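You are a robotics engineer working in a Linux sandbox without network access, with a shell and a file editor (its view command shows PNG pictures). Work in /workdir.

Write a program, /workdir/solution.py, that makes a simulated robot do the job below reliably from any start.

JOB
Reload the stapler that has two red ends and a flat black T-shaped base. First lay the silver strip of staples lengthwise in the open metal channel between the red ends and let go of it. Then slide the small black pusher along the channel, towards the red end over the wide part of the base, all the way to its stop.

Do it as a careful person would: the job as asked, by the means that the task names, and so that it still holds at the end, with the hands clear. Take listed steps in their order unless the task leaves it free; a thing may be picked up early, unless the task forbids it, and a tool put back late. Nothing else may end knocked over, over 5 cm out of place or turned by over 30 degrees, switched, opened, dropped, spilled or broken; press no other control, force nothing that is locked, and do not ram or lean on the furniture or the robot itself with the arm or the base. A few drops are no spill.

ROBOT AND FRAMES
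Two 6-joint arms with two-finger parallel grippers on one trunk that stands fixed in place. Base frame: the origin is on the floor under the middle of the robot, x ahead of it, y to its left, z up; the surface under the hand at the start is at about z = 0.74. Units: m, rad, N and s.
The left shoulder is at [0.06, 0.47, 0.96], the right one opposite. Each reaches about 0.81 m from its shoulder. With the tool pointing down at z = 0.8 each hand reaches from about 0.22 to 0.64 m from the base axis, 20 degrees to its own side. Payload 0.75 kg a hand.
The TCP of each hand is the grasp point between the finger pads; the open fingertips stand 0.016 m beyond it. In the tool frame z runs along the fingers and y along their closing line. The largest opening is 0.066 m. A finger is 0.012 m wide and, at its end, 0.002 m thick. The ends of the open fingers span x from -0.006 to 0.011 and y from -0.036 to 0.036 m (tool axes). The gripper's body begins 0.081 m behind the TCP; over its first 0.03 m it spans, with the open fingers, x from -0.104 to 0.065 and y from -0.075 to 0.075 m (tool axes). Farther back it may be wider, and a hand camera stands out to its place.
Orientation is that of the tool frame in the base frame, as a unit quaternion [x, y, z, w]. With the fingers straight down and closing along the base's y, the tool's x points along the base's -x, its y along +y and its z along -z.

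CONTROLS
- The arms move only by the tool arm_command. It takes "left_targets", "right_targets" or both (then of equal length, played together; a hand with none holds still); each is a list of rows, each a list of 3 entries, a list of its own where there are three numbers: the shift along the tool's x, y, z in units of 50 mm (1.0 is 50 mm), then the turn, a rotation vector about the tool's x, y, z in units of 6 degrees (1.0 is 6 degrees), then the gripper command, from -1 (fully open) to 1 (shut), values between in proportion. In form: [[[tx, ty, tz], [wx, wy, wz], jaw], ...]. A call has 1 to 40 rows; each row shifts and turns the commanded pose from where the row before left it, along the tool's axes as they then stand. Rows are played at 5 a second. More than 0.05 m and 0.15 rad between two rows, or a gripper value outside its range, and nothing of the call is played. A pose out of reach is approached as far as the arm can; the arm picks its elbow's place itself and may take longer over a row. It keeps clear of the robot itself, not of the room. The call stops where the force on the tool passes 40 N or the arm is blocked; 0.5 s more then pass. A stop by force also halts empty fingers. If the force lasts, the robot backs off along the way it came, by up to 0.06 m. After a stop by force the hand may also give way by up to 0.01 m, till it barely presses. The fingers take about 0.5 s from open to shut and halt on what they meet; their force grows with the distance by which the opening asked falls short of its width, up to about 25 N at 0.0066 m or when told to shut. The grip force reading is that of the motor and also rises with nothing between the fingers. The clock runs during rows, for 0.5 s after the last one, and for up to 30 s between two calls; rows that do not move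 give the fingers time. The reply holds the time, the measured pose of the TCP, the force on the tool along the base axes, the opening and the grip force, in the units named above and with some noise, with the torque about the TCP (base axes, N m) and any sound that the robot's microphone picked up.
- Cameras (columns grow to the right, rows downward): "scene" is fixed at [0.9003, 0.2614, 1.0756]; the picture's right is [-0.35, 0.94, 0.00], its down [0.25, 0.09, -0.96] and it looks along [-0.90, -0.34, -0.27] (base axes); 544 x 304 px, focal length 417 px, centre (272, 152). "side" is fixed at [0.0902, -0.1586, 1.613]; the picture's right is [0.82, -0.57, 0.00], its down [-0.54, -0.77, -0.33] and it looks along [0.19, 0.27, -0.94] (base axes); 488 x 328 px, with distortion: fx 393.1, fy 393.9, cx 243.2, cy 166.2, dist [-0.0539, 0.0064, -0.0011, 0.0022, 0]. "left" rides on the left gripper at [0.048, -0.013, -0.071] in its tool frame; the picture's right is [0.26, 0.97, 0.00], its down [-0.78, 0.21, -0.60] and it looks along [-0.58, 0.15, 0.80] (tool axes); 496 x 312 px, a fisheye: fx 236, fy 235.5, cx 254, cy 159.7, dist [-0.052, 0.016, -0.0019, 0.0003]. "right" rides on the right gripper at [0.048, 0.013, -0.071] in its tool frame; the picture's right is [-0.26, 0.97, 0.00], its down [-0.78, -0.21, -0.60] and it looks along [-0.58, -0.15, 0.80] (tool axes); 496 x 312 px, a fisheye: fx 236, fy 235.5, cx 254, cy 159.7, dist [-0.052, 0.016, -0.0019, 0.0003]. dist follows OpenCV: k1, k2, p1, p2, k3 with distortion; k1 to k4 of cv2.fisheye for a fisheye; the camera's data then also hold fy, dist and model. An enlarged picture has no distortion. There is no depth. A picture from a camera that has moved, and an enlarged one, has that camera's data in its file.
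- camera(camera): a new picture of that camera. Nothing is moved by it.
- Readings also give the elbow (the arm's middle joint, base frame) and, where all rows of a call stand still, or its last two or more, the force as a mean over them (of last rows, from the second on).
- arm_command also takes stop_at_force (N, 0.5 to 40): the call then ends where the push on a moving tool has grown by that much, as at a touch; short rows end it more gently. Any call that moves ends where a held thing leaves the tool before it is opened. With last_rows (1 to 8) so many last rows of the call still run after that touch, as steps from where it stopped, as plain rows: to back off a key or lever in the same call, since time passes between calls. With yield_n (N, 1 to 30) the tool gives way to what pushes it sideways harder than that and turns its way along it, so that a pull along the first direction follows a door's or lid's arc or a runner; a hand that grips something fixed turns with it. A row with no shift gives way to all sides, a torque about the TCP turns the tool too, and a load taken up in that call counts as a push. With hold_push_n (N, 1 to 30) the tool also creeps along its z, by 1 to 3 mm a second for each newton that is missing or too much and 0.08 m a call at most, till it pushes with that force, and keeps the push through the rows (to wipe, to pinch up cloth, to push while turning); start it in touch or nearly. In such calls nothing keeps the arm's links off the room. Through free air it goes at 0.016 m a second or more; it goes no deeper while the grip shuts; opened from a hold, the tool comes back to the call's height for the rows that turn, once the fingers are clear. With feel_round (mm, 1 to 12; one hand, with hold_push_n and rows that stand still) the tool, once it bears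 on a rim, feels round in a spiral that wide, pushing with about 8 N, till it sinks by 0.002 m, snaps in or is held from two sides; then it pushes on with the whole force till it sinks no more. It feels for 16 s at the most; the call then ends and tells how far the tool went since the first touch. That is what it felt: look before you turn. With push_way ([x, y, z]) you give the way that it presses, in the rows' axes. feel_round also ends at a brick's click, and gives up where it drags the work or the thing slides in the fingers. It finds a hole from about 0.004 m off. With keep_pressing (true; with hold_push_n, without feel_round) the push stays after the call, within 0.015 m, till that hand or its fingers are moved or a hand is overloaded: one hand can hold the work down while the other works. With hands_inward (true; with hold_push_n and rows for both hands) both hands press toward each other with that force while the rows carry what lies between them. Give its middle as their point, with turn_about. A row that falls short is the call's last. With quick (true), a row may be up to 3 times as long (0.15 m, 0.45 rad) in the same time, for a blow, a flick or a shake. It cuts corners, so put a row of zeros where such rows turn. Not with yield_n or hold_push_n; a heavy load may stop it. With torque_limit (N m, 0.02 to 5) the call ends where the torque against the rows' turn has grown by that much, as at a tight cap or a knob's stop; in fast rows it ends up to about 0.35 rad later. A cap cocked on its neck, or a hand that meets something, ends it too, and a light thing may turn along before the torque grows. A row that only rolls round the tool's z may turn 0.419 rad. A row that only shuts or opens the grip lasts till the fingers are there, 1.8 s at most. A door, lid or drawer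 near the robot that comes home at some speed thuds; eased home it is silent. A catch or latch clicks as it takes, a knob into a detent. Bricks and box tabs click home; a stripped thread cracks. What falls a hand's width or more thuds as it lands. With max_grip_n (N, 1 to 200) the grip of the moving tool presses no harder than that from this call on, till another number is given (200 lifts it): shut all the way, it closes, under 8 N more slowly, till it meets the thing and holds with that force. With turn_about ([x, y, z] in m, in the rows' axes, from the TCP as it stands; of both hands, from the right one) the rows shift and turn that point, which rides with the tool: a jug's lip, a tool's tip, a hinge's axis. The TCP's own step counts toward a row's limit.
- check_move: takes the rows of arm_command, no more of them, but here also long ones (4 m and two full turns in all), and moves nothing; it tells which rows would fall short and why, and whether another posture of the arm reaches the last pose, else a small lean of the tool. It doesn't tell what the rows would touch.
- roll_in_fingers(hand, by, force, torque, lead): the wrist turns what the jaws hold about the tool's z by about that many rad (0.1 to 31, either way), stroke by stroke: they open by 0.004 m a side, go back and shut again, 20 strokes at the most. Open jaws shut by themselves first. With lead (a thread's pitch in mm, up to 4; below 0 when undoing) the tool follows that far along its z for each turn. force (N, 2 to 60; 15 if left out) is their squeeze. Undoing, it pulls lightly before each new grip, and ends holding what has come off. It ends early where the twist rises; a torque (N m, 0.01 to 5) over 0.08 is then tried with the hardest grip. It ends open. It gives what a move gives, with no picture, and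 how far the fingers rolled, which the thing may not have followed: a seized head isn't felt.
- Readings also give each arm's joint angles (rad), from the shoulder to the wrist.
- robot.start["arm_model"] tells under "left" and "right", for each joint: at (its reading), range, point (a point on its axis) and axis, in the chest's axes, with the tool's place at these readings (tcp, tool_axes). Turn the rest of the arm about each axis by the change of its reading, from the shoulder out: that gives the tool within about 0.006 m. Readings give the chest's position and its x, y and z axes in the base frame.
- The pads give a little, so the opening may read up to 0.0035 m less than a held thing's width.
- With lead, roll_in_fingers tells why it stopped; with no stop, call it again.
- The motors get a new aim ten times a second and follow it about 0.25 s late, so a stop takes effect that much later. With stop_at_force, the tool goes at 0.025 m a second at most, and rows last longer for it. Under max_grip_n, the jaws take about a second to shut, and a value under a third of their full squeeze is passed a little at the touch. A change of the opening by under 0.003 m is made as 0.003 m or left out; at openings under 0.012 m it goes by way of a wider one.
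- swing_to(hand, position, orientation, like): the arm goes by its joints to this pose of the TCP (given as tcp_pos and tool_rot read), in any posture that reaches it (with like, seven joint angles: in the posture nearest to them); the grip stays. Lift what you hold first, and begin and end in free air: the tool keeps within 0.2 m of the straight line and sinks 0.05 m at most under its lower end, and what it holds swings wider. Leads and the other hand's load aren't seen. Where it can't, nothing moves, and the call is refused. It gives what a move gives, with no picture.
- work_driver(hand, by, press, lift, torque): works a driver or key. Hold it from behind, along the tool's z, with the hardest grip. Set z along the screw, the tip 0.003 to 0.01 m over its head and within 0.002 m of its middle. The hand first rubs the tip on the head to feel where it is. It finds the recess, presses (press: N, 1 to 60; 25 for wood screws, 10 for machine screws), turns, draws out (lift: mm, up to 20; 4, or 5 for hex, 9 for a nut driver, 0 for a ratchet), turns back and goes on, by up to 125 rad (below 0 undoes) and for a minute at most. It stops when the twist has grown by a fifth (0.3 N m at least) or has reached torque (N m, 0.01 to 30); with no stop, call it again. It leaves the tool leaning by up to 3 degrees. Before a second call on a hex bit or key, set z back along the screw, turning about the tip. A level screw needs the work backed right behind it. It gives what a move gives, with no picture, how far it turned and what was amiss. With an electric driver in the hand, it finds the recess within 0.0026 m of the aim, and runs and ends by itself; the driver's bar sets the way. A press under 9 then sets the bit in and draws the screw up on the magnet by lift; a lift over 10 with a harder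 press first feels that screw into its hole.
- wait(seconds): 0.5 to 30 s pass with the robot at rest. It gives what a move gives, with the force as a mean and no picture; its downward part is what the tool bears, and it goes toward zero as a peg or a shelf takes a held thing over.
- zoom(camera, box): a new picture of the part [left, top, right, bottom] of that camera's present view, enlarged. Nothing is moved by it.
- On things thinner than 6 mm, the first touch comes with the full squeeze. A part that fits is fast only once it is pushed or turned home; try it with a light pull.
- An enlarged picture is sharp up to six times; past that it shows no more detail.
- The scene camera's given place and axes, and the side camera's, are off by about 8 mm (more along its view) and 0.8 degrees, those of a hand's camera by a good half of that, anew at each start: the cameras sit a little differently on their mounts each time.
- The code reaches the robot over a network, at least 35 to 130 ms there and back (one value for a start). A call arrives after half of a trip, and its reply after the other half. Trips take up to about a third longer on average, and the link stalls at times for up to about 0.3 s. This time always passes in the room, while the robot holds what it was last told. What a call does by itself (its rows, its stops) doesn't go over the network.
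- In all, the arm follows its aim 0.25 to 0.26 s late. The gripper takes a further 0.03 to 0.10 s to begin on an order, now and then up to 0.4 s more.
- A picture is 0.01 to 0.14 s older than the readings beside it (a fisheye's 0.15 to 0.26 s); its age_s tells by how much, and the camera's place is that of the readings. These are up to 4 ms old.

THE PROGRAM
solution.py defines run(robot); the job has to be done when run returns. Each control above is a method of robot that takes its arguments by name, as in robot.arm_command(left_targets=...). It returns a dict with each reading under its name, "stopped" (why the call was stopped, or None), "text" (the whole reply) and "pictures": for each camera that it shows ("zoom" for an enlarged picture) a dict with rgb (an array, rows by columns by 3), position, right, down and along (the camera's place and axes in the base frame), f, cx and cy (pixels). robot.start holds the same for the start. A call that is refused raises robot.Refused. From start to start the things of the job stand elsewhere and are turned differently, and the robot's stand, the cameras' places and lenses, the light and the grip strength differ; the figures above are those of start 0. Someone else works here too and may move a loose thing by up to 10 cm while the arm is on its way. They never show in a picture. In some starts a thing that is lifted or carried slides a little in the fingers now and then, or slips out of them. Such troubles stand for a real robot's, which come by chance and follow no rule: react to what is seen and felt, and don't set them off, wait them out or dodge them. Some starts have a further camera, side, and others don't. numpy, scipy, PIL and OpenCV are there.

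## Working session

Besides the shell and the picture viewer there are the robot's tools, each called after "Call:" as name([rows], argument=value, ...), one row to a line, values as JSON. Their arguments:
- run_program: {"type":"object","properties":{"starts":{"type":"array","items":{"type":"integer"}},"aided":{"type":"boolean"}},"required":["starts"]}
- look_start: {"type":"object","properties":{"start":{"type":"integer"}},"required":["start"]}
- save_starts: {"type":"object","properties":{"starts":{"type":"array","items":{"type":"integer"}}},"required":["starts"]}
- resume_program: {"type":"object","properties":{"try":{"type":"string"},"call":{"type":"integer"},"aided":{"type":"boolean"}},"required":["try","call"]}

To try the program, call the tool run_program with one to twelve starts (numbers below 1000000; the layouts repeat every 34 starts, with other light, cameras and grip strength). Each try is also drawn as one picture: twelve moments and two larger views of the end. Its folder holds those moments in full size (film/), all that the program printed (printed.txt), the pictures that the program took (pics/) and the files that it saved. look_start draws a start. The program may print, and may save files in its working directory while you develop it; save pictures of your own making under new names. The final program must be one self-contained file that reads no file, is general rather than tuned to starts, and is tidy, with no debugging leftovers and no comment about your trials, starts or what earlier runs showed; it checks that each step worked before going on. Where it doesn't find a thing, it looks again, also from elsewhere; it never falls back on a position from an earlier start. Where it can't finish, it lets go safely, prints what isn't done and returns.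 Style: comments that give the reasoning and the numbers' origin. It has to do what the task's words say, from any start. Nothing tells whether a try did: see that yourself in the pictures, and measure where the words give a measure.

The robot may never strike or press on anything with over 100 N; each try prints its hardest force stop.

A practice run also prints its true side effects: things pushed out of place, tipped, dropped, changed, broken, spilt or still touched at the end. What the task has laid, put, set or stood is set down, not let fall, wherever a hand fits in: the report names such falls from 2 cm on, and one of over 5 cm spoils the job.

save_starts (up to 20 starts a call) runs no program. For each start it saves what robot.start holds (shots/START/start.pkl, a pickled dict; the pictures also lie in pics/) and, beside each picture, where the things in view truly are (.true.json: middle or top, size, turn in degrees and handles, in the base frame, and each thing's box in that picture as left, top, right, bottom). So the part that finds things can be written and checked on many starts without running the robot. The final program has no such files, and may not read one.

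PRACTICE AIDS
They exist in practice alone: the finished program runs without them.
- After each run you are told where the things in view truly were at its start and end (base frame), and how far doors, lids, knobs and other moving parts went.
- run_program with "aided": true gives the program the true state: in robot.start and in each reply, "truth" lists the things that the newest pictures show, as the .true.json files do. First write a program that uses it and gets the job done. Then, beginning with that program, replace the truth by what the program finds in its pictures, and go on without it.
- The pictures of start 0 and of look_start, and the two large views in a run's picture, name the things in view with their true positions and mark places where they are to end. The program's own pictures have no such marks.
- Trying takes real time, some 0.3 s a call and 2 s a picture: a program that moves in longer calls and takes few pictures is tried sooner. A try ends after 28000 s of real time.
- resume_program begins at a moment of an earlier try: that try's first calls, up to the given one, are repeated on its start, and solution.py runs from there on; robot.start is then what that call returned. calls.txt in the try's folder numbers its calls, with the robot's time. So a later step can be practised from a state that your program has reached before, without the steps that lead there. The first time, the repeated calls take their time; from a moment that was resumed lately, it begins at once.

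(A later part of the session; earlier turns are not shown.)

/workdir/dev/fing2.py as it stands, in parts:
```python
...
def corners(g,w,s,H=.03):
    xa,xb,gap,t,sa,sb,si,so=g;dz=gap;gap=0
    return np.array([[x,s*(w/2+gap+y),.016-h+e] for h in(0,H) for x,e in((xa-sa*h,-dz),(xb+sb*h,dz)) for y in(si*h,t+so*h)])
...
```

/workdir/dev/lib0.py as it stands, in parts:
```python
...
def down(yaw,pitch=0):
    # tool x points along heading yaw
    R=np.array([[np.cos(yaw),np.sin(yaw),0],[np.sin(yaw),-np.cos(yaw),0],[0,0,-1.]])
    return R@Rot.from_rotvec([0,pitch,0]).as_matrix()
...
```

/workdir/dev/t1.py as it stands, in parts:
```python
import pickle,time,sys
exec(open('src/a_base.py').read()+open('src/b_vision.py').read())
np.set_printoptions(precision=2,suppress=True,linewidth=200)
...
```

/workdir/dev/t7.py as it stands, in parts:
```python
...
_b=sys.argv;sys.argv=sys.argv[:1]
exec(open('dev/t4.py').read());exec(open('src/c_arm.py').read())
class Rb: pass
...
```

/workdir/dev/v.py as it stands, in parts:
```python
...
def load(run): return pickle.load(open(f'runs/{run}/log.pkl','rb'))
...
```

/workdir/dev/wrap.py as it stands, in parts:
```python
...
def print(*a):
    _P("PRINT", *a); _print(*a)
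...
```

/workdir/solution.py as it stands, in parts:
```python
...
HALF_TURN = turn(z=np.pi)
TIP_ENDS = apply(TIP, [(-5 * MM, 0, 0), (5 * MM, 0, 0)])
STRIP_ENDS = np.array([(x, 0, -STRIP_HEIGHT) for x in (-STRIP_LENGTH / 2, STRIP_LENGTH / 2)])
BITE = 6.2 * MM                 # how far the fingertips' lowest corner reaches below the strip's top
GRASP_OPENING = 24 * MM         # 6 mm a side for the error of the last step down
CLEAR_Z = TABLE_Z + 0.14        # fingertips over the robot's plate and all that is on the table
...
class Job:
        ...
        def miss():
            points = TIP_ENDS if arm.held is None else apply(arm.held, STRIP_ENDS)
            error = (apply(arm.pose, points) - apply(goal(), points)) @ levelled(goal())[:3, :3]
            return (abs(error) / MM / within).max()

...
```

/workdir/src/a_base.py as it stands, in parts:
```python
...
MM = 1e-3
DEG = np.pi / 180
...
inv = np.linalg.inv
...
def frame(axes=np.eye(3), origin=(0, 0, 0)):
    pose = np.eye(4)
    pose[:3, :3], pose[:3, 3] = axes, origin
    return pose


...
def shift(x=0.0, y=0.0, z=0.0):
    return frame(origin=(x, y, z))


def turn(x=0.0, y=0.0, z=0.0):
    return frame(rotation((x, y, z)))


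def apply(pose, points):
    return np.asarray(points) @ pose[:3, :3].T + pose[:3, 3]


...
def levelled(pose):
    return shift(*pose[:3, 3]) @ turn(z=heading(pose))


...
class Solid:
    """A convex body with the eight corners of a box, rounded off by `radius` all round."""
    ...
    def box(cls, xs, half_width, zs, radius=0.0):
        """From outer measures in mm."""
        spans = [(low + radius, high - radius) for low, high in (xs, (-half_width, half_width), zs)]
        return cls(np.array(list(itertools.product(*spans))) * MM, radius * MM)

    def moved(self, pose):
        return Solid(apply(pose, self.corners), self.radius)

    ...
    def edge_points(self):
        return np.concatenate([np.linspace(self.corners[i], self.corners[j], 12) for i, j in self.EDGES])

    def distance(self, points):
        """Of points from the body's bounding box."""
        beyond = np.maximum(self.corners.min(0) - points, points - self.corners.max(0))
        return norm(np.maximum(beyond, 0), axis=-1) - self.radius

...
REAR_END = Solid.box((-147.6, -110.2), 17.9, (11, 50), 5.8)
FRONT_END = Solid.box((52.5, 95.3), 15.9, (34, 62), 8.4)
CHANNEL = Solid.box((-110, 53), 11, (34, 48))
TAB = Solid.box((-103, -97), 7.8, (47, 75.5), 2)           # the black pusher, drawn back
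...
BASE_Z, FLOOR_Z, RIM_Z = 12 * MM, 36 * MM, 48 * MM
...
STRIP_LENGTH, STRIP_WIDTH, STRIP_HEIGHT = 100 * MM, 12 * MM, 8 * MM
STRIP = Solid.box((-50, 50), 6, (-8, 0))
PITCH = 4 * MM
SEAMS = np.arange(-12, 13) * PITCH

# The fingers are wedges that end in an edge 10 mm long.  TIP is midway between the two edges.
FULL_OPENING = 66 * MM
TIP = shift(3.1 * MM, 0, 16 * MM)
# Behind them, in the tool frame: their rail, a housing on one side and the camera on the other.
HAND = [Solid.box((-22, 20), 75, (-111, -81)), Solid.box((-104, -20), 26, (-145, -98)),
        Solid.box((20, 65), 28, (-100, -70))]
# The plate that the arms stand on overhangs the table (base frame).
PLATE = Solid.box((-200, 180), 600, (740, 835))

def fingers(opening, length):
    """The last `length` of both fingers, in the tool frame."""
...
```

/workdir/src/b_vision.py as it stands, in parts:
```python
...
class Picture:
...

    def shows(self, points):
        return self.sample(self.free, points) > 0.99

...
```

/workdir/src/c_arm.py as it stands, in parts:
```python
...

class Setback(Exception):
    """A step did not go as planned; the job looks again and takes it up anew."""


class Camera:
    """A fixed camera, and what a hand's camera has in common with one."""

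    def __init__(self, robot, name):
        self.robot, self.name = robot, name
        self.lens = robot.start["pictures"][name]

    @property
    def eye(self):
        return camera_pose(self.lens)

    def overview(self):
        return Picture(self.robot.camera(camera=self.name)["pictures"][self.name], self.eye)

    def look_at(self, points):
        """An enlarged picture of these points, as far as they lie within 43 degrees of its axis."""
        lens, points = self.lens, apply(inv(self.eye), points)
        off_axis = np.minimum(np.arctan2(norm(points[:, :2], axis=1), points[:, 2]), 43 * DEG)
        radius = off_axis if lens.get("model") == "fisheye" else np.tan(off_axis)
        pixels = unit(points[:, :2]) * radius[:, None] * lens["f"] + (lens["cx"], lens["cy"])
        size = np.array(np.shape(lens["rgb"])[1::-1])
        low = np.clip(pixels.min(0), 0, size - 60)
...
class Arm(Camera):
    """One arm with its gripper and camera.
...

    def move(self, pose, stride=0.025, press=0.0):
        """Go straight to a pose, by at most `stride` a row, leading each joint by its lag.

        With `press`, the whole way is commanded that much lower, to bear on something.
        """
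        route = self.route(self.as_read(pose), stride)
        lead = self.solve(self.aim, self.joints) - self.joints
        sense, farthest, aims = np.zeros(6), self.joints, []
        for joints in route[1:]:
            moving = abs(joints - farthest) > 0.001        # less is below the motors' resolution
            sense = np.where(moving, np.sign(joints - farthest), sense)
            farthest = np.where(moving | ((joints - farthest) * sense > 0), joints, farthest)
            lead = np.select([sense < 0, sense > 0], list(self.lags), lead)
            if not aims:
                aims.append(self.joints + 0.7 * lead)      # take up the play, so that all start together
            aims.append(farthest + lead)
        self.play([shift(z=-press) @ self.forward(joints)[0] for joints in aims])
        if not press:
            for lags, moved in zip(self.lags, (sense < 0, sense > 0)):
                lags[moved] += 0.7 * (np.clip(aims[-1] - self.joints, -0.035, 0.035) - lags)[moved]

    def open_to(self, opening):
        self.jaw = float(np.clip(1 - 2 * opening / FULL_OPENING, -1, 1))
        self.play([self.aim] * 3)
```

```bash
cd /workdir && cat dev/wrap.py && echo ------- && cat dev/x_drag.py && echo ------- && cat dev/s.sh && echo ------- && cat dev/q.py && echo ---- && cat dev/v.py && ls; ls runs 2>/dev/null | tail -20
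```

```text
# ---- development logging (not part of the final program)
import pickle as _pickle, traceback as _tb, time as _time
np.set_printoptions(precision=2, suppress=True, linewidth=200)
_LOG = []; _OUT = []; _FITS = []; _TR = {}
def _P(*a):
    _OUT.append(" ".join(str(x) for x in a).replace("\n", ""))
_print = print
def print(*a):
    _P("PRINT", *a); _print(*a)
def _d6(v): return (np.asarray(v) / ([MM] * 3 + [DEG] * 3)).round(1)
def _p6(T): return _d6(np.r_[T[:3, 3], Rotation.from_matrix(T[:3, :3]).as_euler("xyz")])
class _Spy:
    def __init__(s, r): s._r = r; s.start = r.start; s.Refused = r.Refused
    def __getattr__(s, n):
        f = getattr(s._r, n)
        def g(**k):
            r = f(**k); _LOG.append((n, k, r))
            for t in r.get("truth") or []:
                if t["name"] in ("staple strip", "booklet stapler"):
                    v = (t.get("centre"), t.get("yaw"))
                    if _TR.get(t["name"]) != v: _TR[t["name"]] = v; _P("   TRUTH", t["name"], *v)
            for key in r:
                if "sound" in key or "heard" in key: _P("   SOUND", key, r[key])
            return r
        return g
_move = Arm.move
def _mv(self, pose, *a, **k):
    d0 = difference(self.pose @ TIP, pose @ TIP)
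    try:
        _move(self, pose, *a, **k)
    finally:
        r = _LOG[-1][2] if _LOG else {}
        _P(f"#{len(_LOG)} t={r.get('t')} {self.name} move", _d6(d0), "miss", _d6(difference(pose @ TIP, self.pose @ TIP))[:3], "w", self.opening, "F", r.get(self.name + "_contact_force"))
Arm.move = _mv
_pi = Picture.__init__
def _pinit(self, data, pose):
    _pi(self, data, pose); self._n = len(_LOG)
Picture.__init__ = _pinit
def _wrapfit(name):
    f = globals()[name]
    def g(picture, guess, *a):
        r = f(picture, guess, *a)
        _FITS.append((name, picture._n, picture.pose, np.packbits(picture.free > .5), guess, a, r))
        X = r[0] if isinstance(r, tuple) else r
        _P(f"#{picture._n} fit{len(_FITS)-1} {name}", None if X is None else (_p6(inv(guess) @ X) if np.shape(X) == (4, 4) else X), r[1] if isinstance(r, tuple) else "")
        return r
    globals()[name] = g
for _n in ("fit_stapler", "fit_strip", "fit_fingers", "fit_pusher"):
    if _n in globals(): _wrapfit(_n)
def _wrapm(name, after=None):
    f = getattr(Job, name, None)
    if f is None: return
    def g(self, *a, **k):
        t = _time.process_time()
        if after is None: _P(">>", name, *[getattr(x, "name", "") for x in a])
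        r = f(self, *a, **k)
        if after: _P("  ", name, *after(self, a, r), f"cpu {_time.process_time()-t:.1f}")
        return r
    setattr(Job, name, g)
for _n in ("pick", "place", "push", "find_strip", "calibrate", "put_back", "approach", "carry", "lay", "recover"): _wrapm(_n)
_wrapm("plan", lambda s, a, r: (r.arm.name, round(r.cost, 2), "strip", _p6(r.strip), "grasp", _p6(r.grasp @ TIP @ turn(x=np.pi)), "target", _p6(r.target)))
_wrapm("find_stapler", lambda s, a, r: (_p6(s.stapler),))
_wrapm("see_stapler", lambda s, a, r: ("tips", _p6(inv(s.stapler) @ a[0].pose @ TIP)[:3], "skew", (rotvec(a[0].skew) / DEG).round(1), *(() if a[0].held is None else ("ends", (apply(inv(s.stapler) @ a[0].pose @ a[0].held, STRIP_ENDS) / MM).round(1), "grasp", _p6(inv(a[0].held) @ TIP @ turn(x=np.pi))))))
_wrapm("see_strip", lambda s, a, r: ("tips", _p6(inv(s.strip) @ a[0].pose @ TIP @ turn(x=np.pi)), "skew", (rotvec(a[0].skew) / DEG).round(1)))
_wrapm("inspect", lambda s, a, r: (r[0].name, "travel", r[1], "loaded", s.loaded, "ends", (apply(inv(s.stapler) @ s.strip, STRIP_ENDS) / MM).round(1)))
_run = run
def run(robot):
    try:
        _run(_Spy(robot))
    except BaseException:
        _OUT.append(_tb.format_exc()); raise
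    finally:
        _pickle.dump((robot.start, _LOG, _FITS), open("log.pkl", "wb"))
        open("out.txt", "w").write("\n".join(_OUT) + "\n")
-------

def run(robot):
    job = Job(robot)
    arm = job.arms[0]
    job.calibrate(arm); job.find_stapler(); job.find_strip()
    plan = job.approach()
    job.steer(arm, lambda: job.strip @ shift(z=.05) @ plan.grasp, job.see_strip, (12, 12, 12))
    arm.open_to(0)
    lean = 35 * DEG
    def on(h): return pointing_down(*job.strip[:3, 3] + (0, 0, h), np.pi, lean) @ shift(5 * MM)
    for dx, press in ((.04, .006), (-.04, .006), (-.04, .01), (-.04, .01), (-.02, .01), (.06, .008)):
        try:
            job.steer(arm, lambda: shift(.02) @ on(.012), job.see_strip, (5, 5, 5)); job.steer(arm, lambda: on(.004), lambda arm: None, (2, 4, 3))
            print("room", job.room(apply(on(0), HAND_POINTS)), arm.ease(on(0)))
            arm.move(on(0), .008, press)
            arm.move(shift(dx) @ on(0), .008, press)
            job.strip = shift(dx) @ job.strip
            arm.move(shift(.02) @ on(.03), .008)
            seen = job.seek_strip(arm, job.strip[:3, 3], .05)
            job.strip = arm.eye @ seen
            print("dragged", dx, press, job.strip[:3, 3].round(3).tolist())
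        except Setback as e:
            print(e); break
-------
#!/bin/bash
# short summary of runs: s.sh prefix
for d in /workdir/runs/$1*; do echo "== $(basename $d)"; grep -E "PRINT Setback|PRINT Not|PRINT The| plan | inspect |Error|>> put_back" $d/out.txt | sed 's/  */ /g; s/\[ /[/g' | cut -c1-170; done
-------
# per-run digest: why each setback happened, bites, release heights
import sys,glob,re
for pre in sys.argv[1:]:
  for d in sorted(glob.glob(f'runs/{pre}*')):
    L=[re.sub(r'\[ ','[',re.sub(' +',' ',l.strip())) for l in open(d+'/out.txt')]
    out=[];moved=False;first=True;bites=[];lastfit='';rel=''
    for l in L:
        if l.startswith('>> approach'): moved=False
        if l.startswith('TRUTH staple'): moved=l[19:]
        if re.match(r'#\d+ fit\d',l): lastfit=' '.join(l.split()[:2])
        if 'Setback' in l: out.append(f'{l[15:60]} ({lastfit}; moved={moved})')
        m=re.search(r'see_stapler.*ends (\[\[.*\]\]) grasp \[(\S+) \S+ (\S+)',l)
        if m: bites.append(m[3]);rel=m[1]
    print(d[5:],'bites',*bites,'rel',rel,*out)
----
# usage: v.py run ncols scale fitindex|#callnumber ...   re-runs logged fits with the present code and draws them
import sys
_c=sys.argv;__name__='x'
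exec(open('dev/t1.py').read());exec(open('dev/viz.py').read())
def p6(T): return (np.r_[T[:3,3]/MM,Rotation.from_matrix(T[:3,:3]).as_euler('xyz')/DEG]).round(1)
def load(run): return pickle.load(open(f'runs/{run}/log.pkl','rb'))
def pic(L,F,i):
    name,n,pose,free,guess,a,r=F[i];d=list(L[n-1][2]['pictures'].values())[0];p=Picture(d,pose)
    p.free=np.unpackbits(free)[:p.free.size].reshape(p.free.shape).astype(np.float32);return d,p
if len(_c)>3:
  st,L,F=load(_c[1]);out=[]
  for t in _c[4:]:
    if '_start' in t: st,L,F=load(t);continue
    if t[0]=='c':
        d=list(L[int(t[1:])-1][2]['pictures'].values())[0];last.clear();out.append(draw(d,Picture(d,np.eye(4)),float(_c[3]),t));continue
    name,n,pose,free,guess,a,r=F[int(t)];d,p=pic(L,F,int(t))
    X=globals()[name](p,guess,*a);X=X[0] if isinstance(X,tuple) else X
    print(t,name,'f',round(p.f),None if X is None else p6(inv(guess)@X) if np.shape(X)==(4,4) else X)
    out.append(draw(d,p,float(_c[3]),t))
  sheet(out,int(_c[2]))
build.sh
dev
pics
runs
shots
solution.py
src
start0
010_start16
010_start17
010_start18
010_start20
010_start21
010_start9
011_start19
011_start21
011_start22
011_start23
011_start25
011_start26
011_start27
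011_start28
011_start29
011_start30
011_start31
011_start33
012_start12
013_start12
```

View /workdir/start0/pics/000_scene.png

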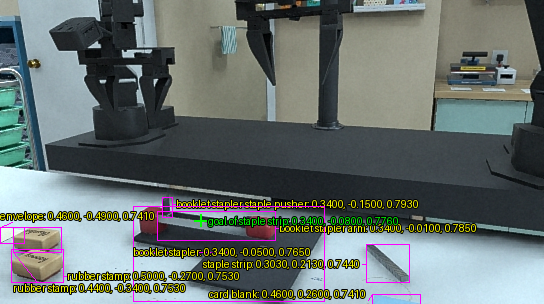

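```bash
cd /workdir && python3 - <<'E'
import json,glob,collections,numpy as np
T=collections.defaultdict(list)
for s in range(34):
    seen={}
    for f in glob.glob(f'shots/{s}/**/*.true.json',recursive=True):
        d=json.load(open(f))
        L=d if isinstance(d,list) else d.get('things',d)
        for t in L:
            c=t.get('centre') or t.get('middle') or t.get('top')
            seen[(t['name'],tuple(c))]=t
    for (n,c),t in seen.items(): T[n].append(list(c)+list(t.get('size',[0,0,0])))
for n,v in T.items():
    v=np.array(v); print(n,len(v),v.min(0).round(3),v.max(0).round(3))
E
grep -h " inspect " runs/009*/out.txt runs/01[01]*/out.txt | python3 -c "
import sys,re,numpy as np
A=[]
for l in sys.stdin:
    e=[float(x) for x in re.findall(r'-?\d+\.\d*',l.split('ends')[1])]
    A.append(e)
A=np.array(A);print(len(A));print(A.min(0),A.max(0),A.std(0).round(1))"
```

```text
staple strip 34 [0.226 0.113 0.744 0.012 0.1   0.008] [0.588 0.395 0.744 0.012 0.1   0.008]
booklet stapler staple channel 34 [ 0.34  -0.13   0.776  0.018  0.12 ] [ 0.396 -0.03   0.776  0.018  0.12 ]
booklet stapler staple pusher 34 [ 0.34  -0.2    0.793  0.     0.     0.   ] [ 0.39  -0.1    0.793  0.     0.     0.   ]
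booklet stapler arm 34 [ 0.34  -0.06   0.785  0.     0.     0.   ] [0.446 0.04  0.785 0.    0.    0.   ]
booklet stapler 34 [ 0.34  -0.1    0.765  0.22   0.3    0.05 ] [0.417 0.    0.765 0.22  0.3   0.05 ]
rubber stamp 68 [ 0.283 -0.39   0.753  0.06   0.04   0.027] [ 0.55  -0.22   0.753  0.06   0.04   0.027]
ink cube 33 [ 0.54  -0.085  0.755  0.034  0.034  0.03 ] [0.679 0.17  0.755 0.034 0.034 0.03 ]
gift tag 54 [ 0.526 -0.37   0.741  0.06   0.126  0.001] [ 0.683 -0.05   0.741  0.06   0.126  0.001]
card blank 67 [0.46  0.21  0.741 0.108 0.14  0.001] [0.67  0.47  0.741 0.108 0.14  0.001]
open ink pad 23 [ 0.424 -0.453  0.747  0.082  0.1    0.014] [ 0.67  -0.27   0.747  0.082  0.1    0.014]
envelope 20 [ 0.191 -0.54   0.741  0.146  0.111  0.001] [ 0.51  -0.44   0.741  0.146  0.111  0.001]
stamp platform lid 15 [ 0.702 -0.221  0.762  0.     0.     0.   ] [0.772 0.14  0.762 0.    0.    0.   ]
card scrap 11 [ 0.346 -0.559  0.741  0.03   0.08   0.001] [0.64  0.64  0.741 0.035 0.09  0.001]
eyelet press lever 5 [ 0.708 -0.453  0.941  0.     0.     0.   ] [ 0.821 -0.12   0.941  0.     0.     0.   ]
stamp platform 6 [0.71  0.04  0.753 0.17  0.2   0.026] [0.71  0.14  0.753 0.17  0.2   0.026]
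corner rounder lever 1 [ 0.851 -0.412  0.912  0.     0.     0.   ] [ 0.851 -0.412  0.912  0.     0.     0.   ]
wax seal stamp 1 [ 0.72  -0.62   0.782  0.026  0.026  0.084] [ 0.72  -0.62   0.782  0.026  0.026  0.084]
die press crank 1 [0.74  0.526 0.912 0.    0.    0.   ] [0.74  0.526 0.912 0.    0.    0.   ]
heart punch lever 1 [0.837 0.348 0.922 0.    0.    0.   ] [0.837 0.348 0.922 0.    0.    0.   ]
eyelet press ram 1 [ 0.733 -0.478  0.822  0.     0.     0.   ] [ 0.733 -0.478  0.822  0.     0.     0.   ]
56
[-77.9  -3.4  33.8  22.1  -2.9  35.    0.7] [-53.2   2.2  39.9  46.8   2.1  38.5   0.9] [8.6 1.4 1.2 8.6 1.3 0.8 0.1]
```

```bash
cd /workdir && mkdir -p dev/v011 && cp src/*.py dev/v011/ && python3 - <<'E'
import re
def sub(path, old, new):
    s=open(path).read(); assert s.count(old)==1,(path,old,s.count(old)); open(path,'w').write(s.replace(old,new))

sub('src/a_base.py','PLATE = Solid.box((-200, 180), 600, (740, 835))','PLATE = Solid.box((-200, 177), 600, (773, 835))\nPLATE_X, PLATE_Z = PLATE.corners[:, 0].max(), PLATE.corners[:, 2].min()     # its lower front edge')

sub('src/b_vision.py','''    def shows(self, points):
''','''    def hide_under_plate(self, margin):
        """Leave out the part of the table that the robot's plate hides."""
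        normal = np.cross(*apply(inv(self.pose), [(PLATE_X + margin, y, PLATE_Z) for y in (1, -1)]))
        rows, columns = np.indices(self.free.shape, sparse=True)
        u, v = columns - self.centre[0], rows - self.centre[1]
        self.free[u * normal[0] + v * normal[1] + self.f * normal[2] > 0] = 0

    def shows(self, points):
''')

sub('src/c_arm.py','''    @property
    def pose(self):
        return frame(self.skew @ self.read[:3, :3], self.read[:3, 3])

    def as_read(self, pose):
        return frame(self.skew.T @ pose[:3, :3], pose[:3, 3])
''','''    def corrected(self, read):
        return frame(self.skew @ read[:3, :3], read[:3, 3])

    def as_read(self, pose):
        return frame(self.skew.T @ pose[:3, :3], pose[:3, 3])

    @property
    def pose(self):
        return self.corrected(self.read)
''')
sub('src/c_arm.py','''    def open_to(self, opening):
''','''    def miss(self, goal, within):
        """How far the held strip's ends, or else the fingertips, are from their places at `goal`.

        It is given in units of `within`: the mm allowed along the hand's x, across it and in height.
        """
        points = TIP_ENDS if self.held is None else apply(self.held, STRIP_ENDS)
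        error = (apply(self.pose, points) - apply(goal, points)) @ levelled(goal)[:3, :3]
        return (abs(error) / MM / within).max()

    def settle(self, goal, within):
        """Move slowly, and again if friction left the readings short of the goal."""
        for _ in range(5):
            self.move(goal, SLOW)
            if self.miss(goal, within) < 0.8:
                break

    def steer(self, goal, look, within):
        """Move and `look` in turn, until a picture shows the hand at `goal()`."""
        for _ in range(6):
            self.settle(goal(), within)
            look(self)
            if self.miss(goal(), within) < 1:
                return
        raise Setback(f"the {self.name} hand does not settle where it should")

    def open_to(self, opening):
''')
sub('src/c_arm.py','''class Setback(Exception):''','''# Strides, in m a row: 0.12 m/s in free air, and a third of that close to things.
BRISK, SLOW = 0.024, 0.008


class Setback(Exception):''')
sub('src/c_arm.py','def move(self, pose, stride=0.025, press=0.0):','def move(self, pose, stride=BRISK, press=0.0):')
sub('src/a_base.py','''PITCH = 4 * MM
''','''STRIP_ENDS = np.array([(x, 0, -STRIP_HEIGHT) for x in (-STRIP_LENGTH / 2, STRIP_LENGTH / 2)])
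PITCH = 4 * MM
''')
sub('src/a_base.py','''# Behind them, in''','''TIP_ENDS = apply(TIP, [(-5 * MM, 0, 0), (5 * MM, 0, 0)])
# Behind them, in''')
E
cat > src/d_job.py <<'E'
# ------------------------------------------------------------------------------ planning

HALF_TURN = turn(z=np.pi)
BITE = 6 * MM                   # of the strip's 8 mm, which keeps the fingertips off the table
GRASP_OPENING = 24 * MM         # 6 mm a side for the error of the last step down
PLATE_MARGIN = 10 * MM          # the plate's place is known by the readings only
LEANS = np.array([8, 0, 16, 24, -8, -16]) * DEG            # of the fingers, along the strip
TILTS = np.array([0, 8, -8, 16, -16, 24, -24]) * DEG       # and across it
SLIDES = np.array([0, -20, 20, -38, 38]) * MM              # from its middle
STEEP_LEAN = 35 * DEG           # towards the robot: the camera then looks straight down
HAND_POINTS = np.concatenate([solid.edge_points() for solid in HAND + fingers(GRASP_OPENING, 0.06)])

# Where the strip is let go, in the stapler's frame.  In the channel that is midway between the
# pusher and the front end.  The fingers could not open in there, so they stop at its rim, with
# the strip entered between the walls and 11 mm over the floor.  On the wide base, one hand can
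# leave the strip for the other.
IN_CHANNEL = shift(-20 * MM, 0, RIM_Z + BITE)
ON_BASE = [shift(x * MM, y * MM, BASE_Z + STRIP_HEIGHT) for x in (55, 90) for y in (-85, -60, 60, 85)]
# What the hand has to keep off.  It may come down to the channel's rim, hence that is set lower.
OBSTACLES = [REAR_END, FRONT_END, TAB, CHANNEL.moved(shift(z=-4 * MM))]

# How to move the strip from the pose `strip` to `target` (None for a drag).  `grasp` is the
# tool's pose in the strip's frame as the jaws close, `hold` once the strip has lined up with them.
Plan = collections.namedtuple("Plan", "cost arm strip grasp hold target", defaults=[np.inf] + [None] * 5)


def cheapest(*plans):
    return min(plans, key=lambda plan: plan.cost)


def pointing_down(x, y, z, yaw=0.0, lean=0.0):
    """The tool's pose with its tips at a point, its x heading `yaw` and its tips leaning that way."""
    return shift(x, y, z) @ turn(z=yaw) @ turn(x=np.pi) @ turn(y=lean) @ inv(TIP)


def raised(pose, height):
    return shift(z=height) @ pose


class Planner:
    """Chooses the hand and the grasp.  A cost of 1 stands for a slight drawback, 4 for a real risk."""

    def __init__(self, arms, stapler, lean):
        self.arms, self.stapler, self.lean = arms, stapler, lean

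    def strain(self, arm, tool):
        """The cost of a pose: 0 with ample reach and room, infinite with none."""
        points = apply(tool, HAND_POINTS)
        at_stapler = apply(inv(self.stapler), points)
        room = np.array([PLATE.distance(points).min() - PLATE_MARGIN]
                        + [solid.distance(at_stapler).min() for solid in OBSTACLES])
        if room.min() < 2 * MM:
            return np.inf
        # The joints need 0.13 rad to spare for making up the skew, also on the way down.
        ease = min(arm.ease(tool), arm.ease(raised(tool, 0.08)))
        return np.inf if ease < 0.13 else 10 * max(0, 0.33 - ease) + 100 * (0.02 - room).clip(0).sum()

    def grasps(self, strip, tilts=(0,)):
        """Plans without a target: for each arm and each way to hold the strip, the best way in."""
        plans = []
        for arm, slide, lean in itertools.product(self.arms, SLIDES, LEANS):
            hold = pointing_down(slide, 0, 0, 0, lean)
            hold = raised(hold, -BITE - apply(hold, TIP_ENDS)[:, 2].min())
            best = Plan()
            for tilt, pose in itertools.product(tilts, (strip, strip @ HALF_TURN)):
                # Held in its middle, the strip hangs level; tilted jaws roll it over by as much.
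                cost = 2 * abs(lean - self.lean) + 60 * abs(slide) + 36 * tilt ** 2
                if cost < best.cost:
                    grasp = shift(z=STRIP_WIDTH * abs(tilt) - BITE) @ turn(x=tilt) @ raised(hold, BITE)
                    best = cheapest(best, Plan(cost + self.strain(arm, pose @ grasp), arm, pose, grasp, hold))
            plans.append(best)
        return sorted(plans, key=lambda plan: plan.cost)

    def transfer(self, grasps, target):
        """The best of these grasps by which to bring the strip to a target."""
        best = Plan()
        for plan, pose in itertools.product(grasps, (target, target @ HALF_TURN)):
            # The camera looks along the strip's -x, and should have the front end before it.
            cost = plan.cost + (pose[0, 0] * (FRONT_END.corners[0, 0] - pose[0, 3]) > 0.02)
            if cost < best.cost:
                cost += self.strain(plan.arm, self.stapler @ pose @ plan.hold)
                best = cheapest(best, plan._replace(cost=cost, target=pose))
        return best

    def drag(self, strip):
        """Where to set the fingertips' lower corner on the strip: as far from the robot as can be."""
        plans = []
        for arm, slide in itertools.product(self.arms, SLIDES):
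            x, y, z = apply(strip, (slide, 0, 0))
            tool = pointing_down(x, y, z, np.pi, STEEP_LEAN) @ shift(TIP_LENGTH / 2)
            if arm.ease(tool) > 0.05 and self.strain(arm, shift(PLATE_MARGIN) @ tool) < np.inf:
                plans.append(Plan(-100 * x - 30 * abs(slide) - arm.ease(tool), arm, strip, inv(strip) @ tool))
        return cheapest(Plan(), *plans)

    def plan(self, strip):
        """Into the channel if one hand reaches both; else onto the base, for a second grasp.

        A strip that lies under the robot's plate, or awkwardly close to it, is dragged out first.
        """
        gap = apply(strip, STRIP.corners)[:, 0].min() - PLATE_X
        if gap < PLATE_MARGIN:
            return self.drag(strip)
        grasps = self.grasps(strip, TILTS)
        if grasps[0].cost > 4 and gap < 0.04:
            return cheapest(self.drag(strip), self.transfer(grasps, IN_CHANNEL))
        plan = self.transfer(grasps, IN_CHANNEL)
        least = plan.cost - 3                              # the price of handling it twice
        for spot in ON_BASE:
            first = self.transfer([grasp for grasp in grasps if grasp.cost < least], spot)
            if first.cost < least:
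                cost = first.cost + self.transfer(self.grasps(self.stapler @ spot), IN_CHANNEL).cost
                if cost < least:
                    plan, least = first, cost
        return plan
E
sed -i 's/^FULL_OPENING = 66 \* MM/FULL_OPENING, TIP_LENGTH = 66 * MM, 10 * MM/; s/TIP_ENDS = apply(TIP, \[(-5 \* MM, 0, 0), (5 \* MM, 0, 0)\])/TIP_ENDS = apply(TIP, [(-TIP_LENGTH \/ 2, 0, 0), (TIP_LENGTH \/ 2, 0, 0)])/' src/a_base.py
cat dev/t1.py; ls dev; ls shots/0 shots/0/pics; python3 -c "
import json;d=json.load(open('/workdir/shots/0/pics/000_scene.true.json'));print(d[:3] if isinstance(d,list) else d)" | cut -c1-900
```

```text
import pickle,time,sys
exec(open('src/a_base.py').read()+open('src/b_vision.py').read())
np.set_printoptions(precision=2,suppress=True,linewidth=200)
def tool(r,h): return frame(Rotation.from_quat(r[h+'_tool_rot']).as_matrix(),r[h+'_tcp_pos'])
def d6(a,b): return difference(a,b)/([MM]*3+[DEG]*3)
if __name__=='__main__':
  L=pickle.load(open('runs/004_start0/log.pkl','rb'))
  W=shift(.34,-.05,.74)@turn(z=90*DEG);S=shift(.303,.213,.748)@turn(z=37*DEG)
  for i in list(range(5,23))+[25,29,30,32,33,35,36,38,39]:
    h='right' if i<29 else 'left'
    d=L[i][1]['pictures']['zoom'];p=Picture(d,camera_pose(d));T=tool(L[i][2],h);M=inv(p.pose)@T;w=L[i][2][h+'_grip_width']
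    t=time.time();M2,sh=fit_fingers(p,M,w);t1=time.time()-t
    p.free=p.without([f.moved(M2) for f in fingers(w,.07)],2*MM)
    print(i,'fing',d6(np.eye(4),inv(M)@M2),round(sh,2),round(t1,1),end=' ')
    t=time.time()
    if h=='right':
        X=fit_stapler(p,inv(p.pose)@W,M,loose(.012,3*DEG))
        print('stap',None if X is None else d6(T,W@inv(X)@M2),round(time.time()-t,1))
    else:
        g=seam_guesses(p,S[:3,3],.03);print(len(g),d6(S,g[0]),round(time.time()-t,1),end=' ')
        X=fit_strip(p,inv(p.pose)@g[0],loose(.015,5*DEG))
        print('strip',None if X is None else d6(T,S@inv(X)@M2),round(time.time()-t,1))
  for i in(31,34,37):
        d=L[i][1]['pictures']['zoom'];p=Picture(d,camera_pose(d))
        g=seam_guesses(p,S[:3,3],.03);X=fit_strip(p,inv(p.pose)@g[0],loose(.015,1*DEG));print(d6(S,g[0]),None if X is None else d6(S,p.pose@X))
ba.pkl
ba.py
exp1.py
fing.py
fing2.py
geo.py
kin.py
lib0.py
m.py
m1.png
m2.png
m3.png
ml.py
mont.py
plate.py
q.py
s.sh
t1.py
t10.py
t11.py
t12.py
t13.py
t2.py
t3.py
t4.py
t5.py
t6.py
t7.py
t8.py
t9.py
tab.py
v.py
v011
viz.py
wrap.py
x_drag.py
shots/0:
pics
start.pkl

shots/0/pics:
000_left.json
000_left.png
000_left.true.json
000_right.json
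000_right.png
000_right.true.json
000_scene.json
000_scene.png
000_scene.true.json
000_side.json
000_side.png
000_side.true.json
{'time_s': 0.0, 'things': [{'name': 'staple strip', 'centre': [0.303, 0.213, 0.744], 'size': [0.012, 0.1, 0.008], 'yaw': -53.0, 'tilt': 0, 'foot_top_z': [0.74, 0.748], 'box': [366, 244, 409, 282]}, {'name': 'booklet stapler staple channel', 'top': [0.34, -0.08, 0.776], 'size': [0.018, 0.12], 'yaw': 180.0}, {'name': 'booklet stapler staple pusher', 'centre': [0.34, -0.15, 0.793], 'handles': [[0.34, -0.15, 0.805]], 'moves': 'slides', 'axis': [0.0, 1.0, 0.0], 'now': 0.0, 'shut_open': [0.0, 0.046], 'box': [162, 197, 172, 217]}, {'name': 'booklet stapler arm', 'centre': [0.34, -0.01, 0.785], 'handles': [[0.34, 0.025, 0.802]], 'moves': 'turns', 'axis': [-1.0, 0.0, 0.0], 'pivot': [0.34, -0.178, 0.78], 'now': -0.0, 'shut_open': [0.0, 5.0], 'box': [157, 211, 275, 240]}, {'name': 'booklet stapler', 'centre': [0.34, -0.05, 0.765], 'size': [0.22, 0.3, 0.05], 'yaw': 180.0, 'tilt': 0, 'foot_top_z': [0
```

```bash
cd /workdir && cat > dev/t14.py <<'E'
import pickle,time,sys,json,glob
exec("\n".join(open(f'src/{n}.py').read() for n in('a_base','b_vision','c_arm','d_job')))
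np.set_printoptions(precision=2,suppress=True,linewidth=200)
class R: pass
def setup(s):
    r=R();r.start=pickle.load(open(f'shots/{s}/start.pkl','rb'))
    T={}
    for f in glob.glob(f'shots/{s}/pics/*.true.json'):
        for t in json.load(open(f))['things']: T[t['name']]=t
    a=T['booklet stapler'];W=shift(*a['centre'][:2],.74)@turn(z=(a['yaw']-90)*DEG)
    a=T['staple strip'];S=shift(*a['centre'][:2],.748)@turn(z=(a['yaw']+90)*DEG)
    return r,[Arm(r,n) for n in('left','right')],W,S
if __name__=='__main__':
  r,arms,W,S=setup(0)
  P=Planner(arms,W,8*DEG)
  for y in(.1,.2,.3,.4,.5):
    print(y,[(x,round(arms[0].ease(t),2),round(arms[0].ease(raised(t,.11)),2),round(P.strain(arms[0],t),1)) for x in(.16,.17,.18,.19,.2,.22) for t in [pointing_down(x,y,.748,np.pi,STEEP_LEAN)@shift(.005)]])
  for x,lean in((.25,35),(.36,20),(.42,0),(.5,0)):
    print(x,lean,[round(arms[y<0].ease(pointing_down(x,y,.74+.15,np.pi,lean*DEG)),2) for y in(.45,.25,.05,-.15,-.35)])
E
python3 dev/t14.py | sed 's/np.float64//g'
```

```text
0.1 [(0.16, (0.53), (0.77), inf), (0.17, (0.52), (0.76), inf), (0.18, (0.51), (0.75), inf), (0.19, (0.5), (0.73), (1.8)), (0.2, (0.49), (0.71), (0.9)), (0.22, (0.46), (0.68), (0.0))]
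0.2 [(0.16, (0.69), (0.91), inf), (0.17, (0.68), (0.9), inf), (0.18, (0.67), (0.88), inf), (0.19, (0.65), (0.87), (1.8)), (0.2, (0.64), (0.85), (0.9)), (0.22, (0.62), (0.82), (0.0))]
0.3 [(0.16, (0.74), (0.77), inf), (0.17, (0.77), (0.8), inf), (0.18, (0.77), (0.83), inf), (0.19, (0.76), (0.86), (1.8)), (0.2, (0.75), (0.87), (0.9)), (0.22, (0.72), (0.84), (0.0))]
0.4 [(0.16, (0.57), (0.6), inf), (0.17, (0.6), (0.63), inf), (0.18, (0.63), (0.67), inf), (0.19, (0.67), (0.7), (1.8)), (0.2, (0.7), (0.74), (0.9)), (0.22, (0.78), (0.81), (0.0))]
0.5 [(0.16, (0.54), (0.57), inf), (0.17, (0.57), (0.6), inf), (0.18, (0.61), (0.64), inf), (0.19, (0.64), (0.67), (1.8)), (0.2, (0.68), (0.71), (0.9)), (0.22, (0.75), (0.78), (0.0))]
0.25 35 [(0.7), (0.7), (0.52), (0.65), (0.7)]
0.36 20 [(0.8), (0.76), (0.37), (0.67), (0.79)]
0.42 0 [(0.97), (0.91), (0.43), (0.72), (1.0)]
0.5 0 [(0.85), (0.68), -1.0, (0.47), (0.8)]
```

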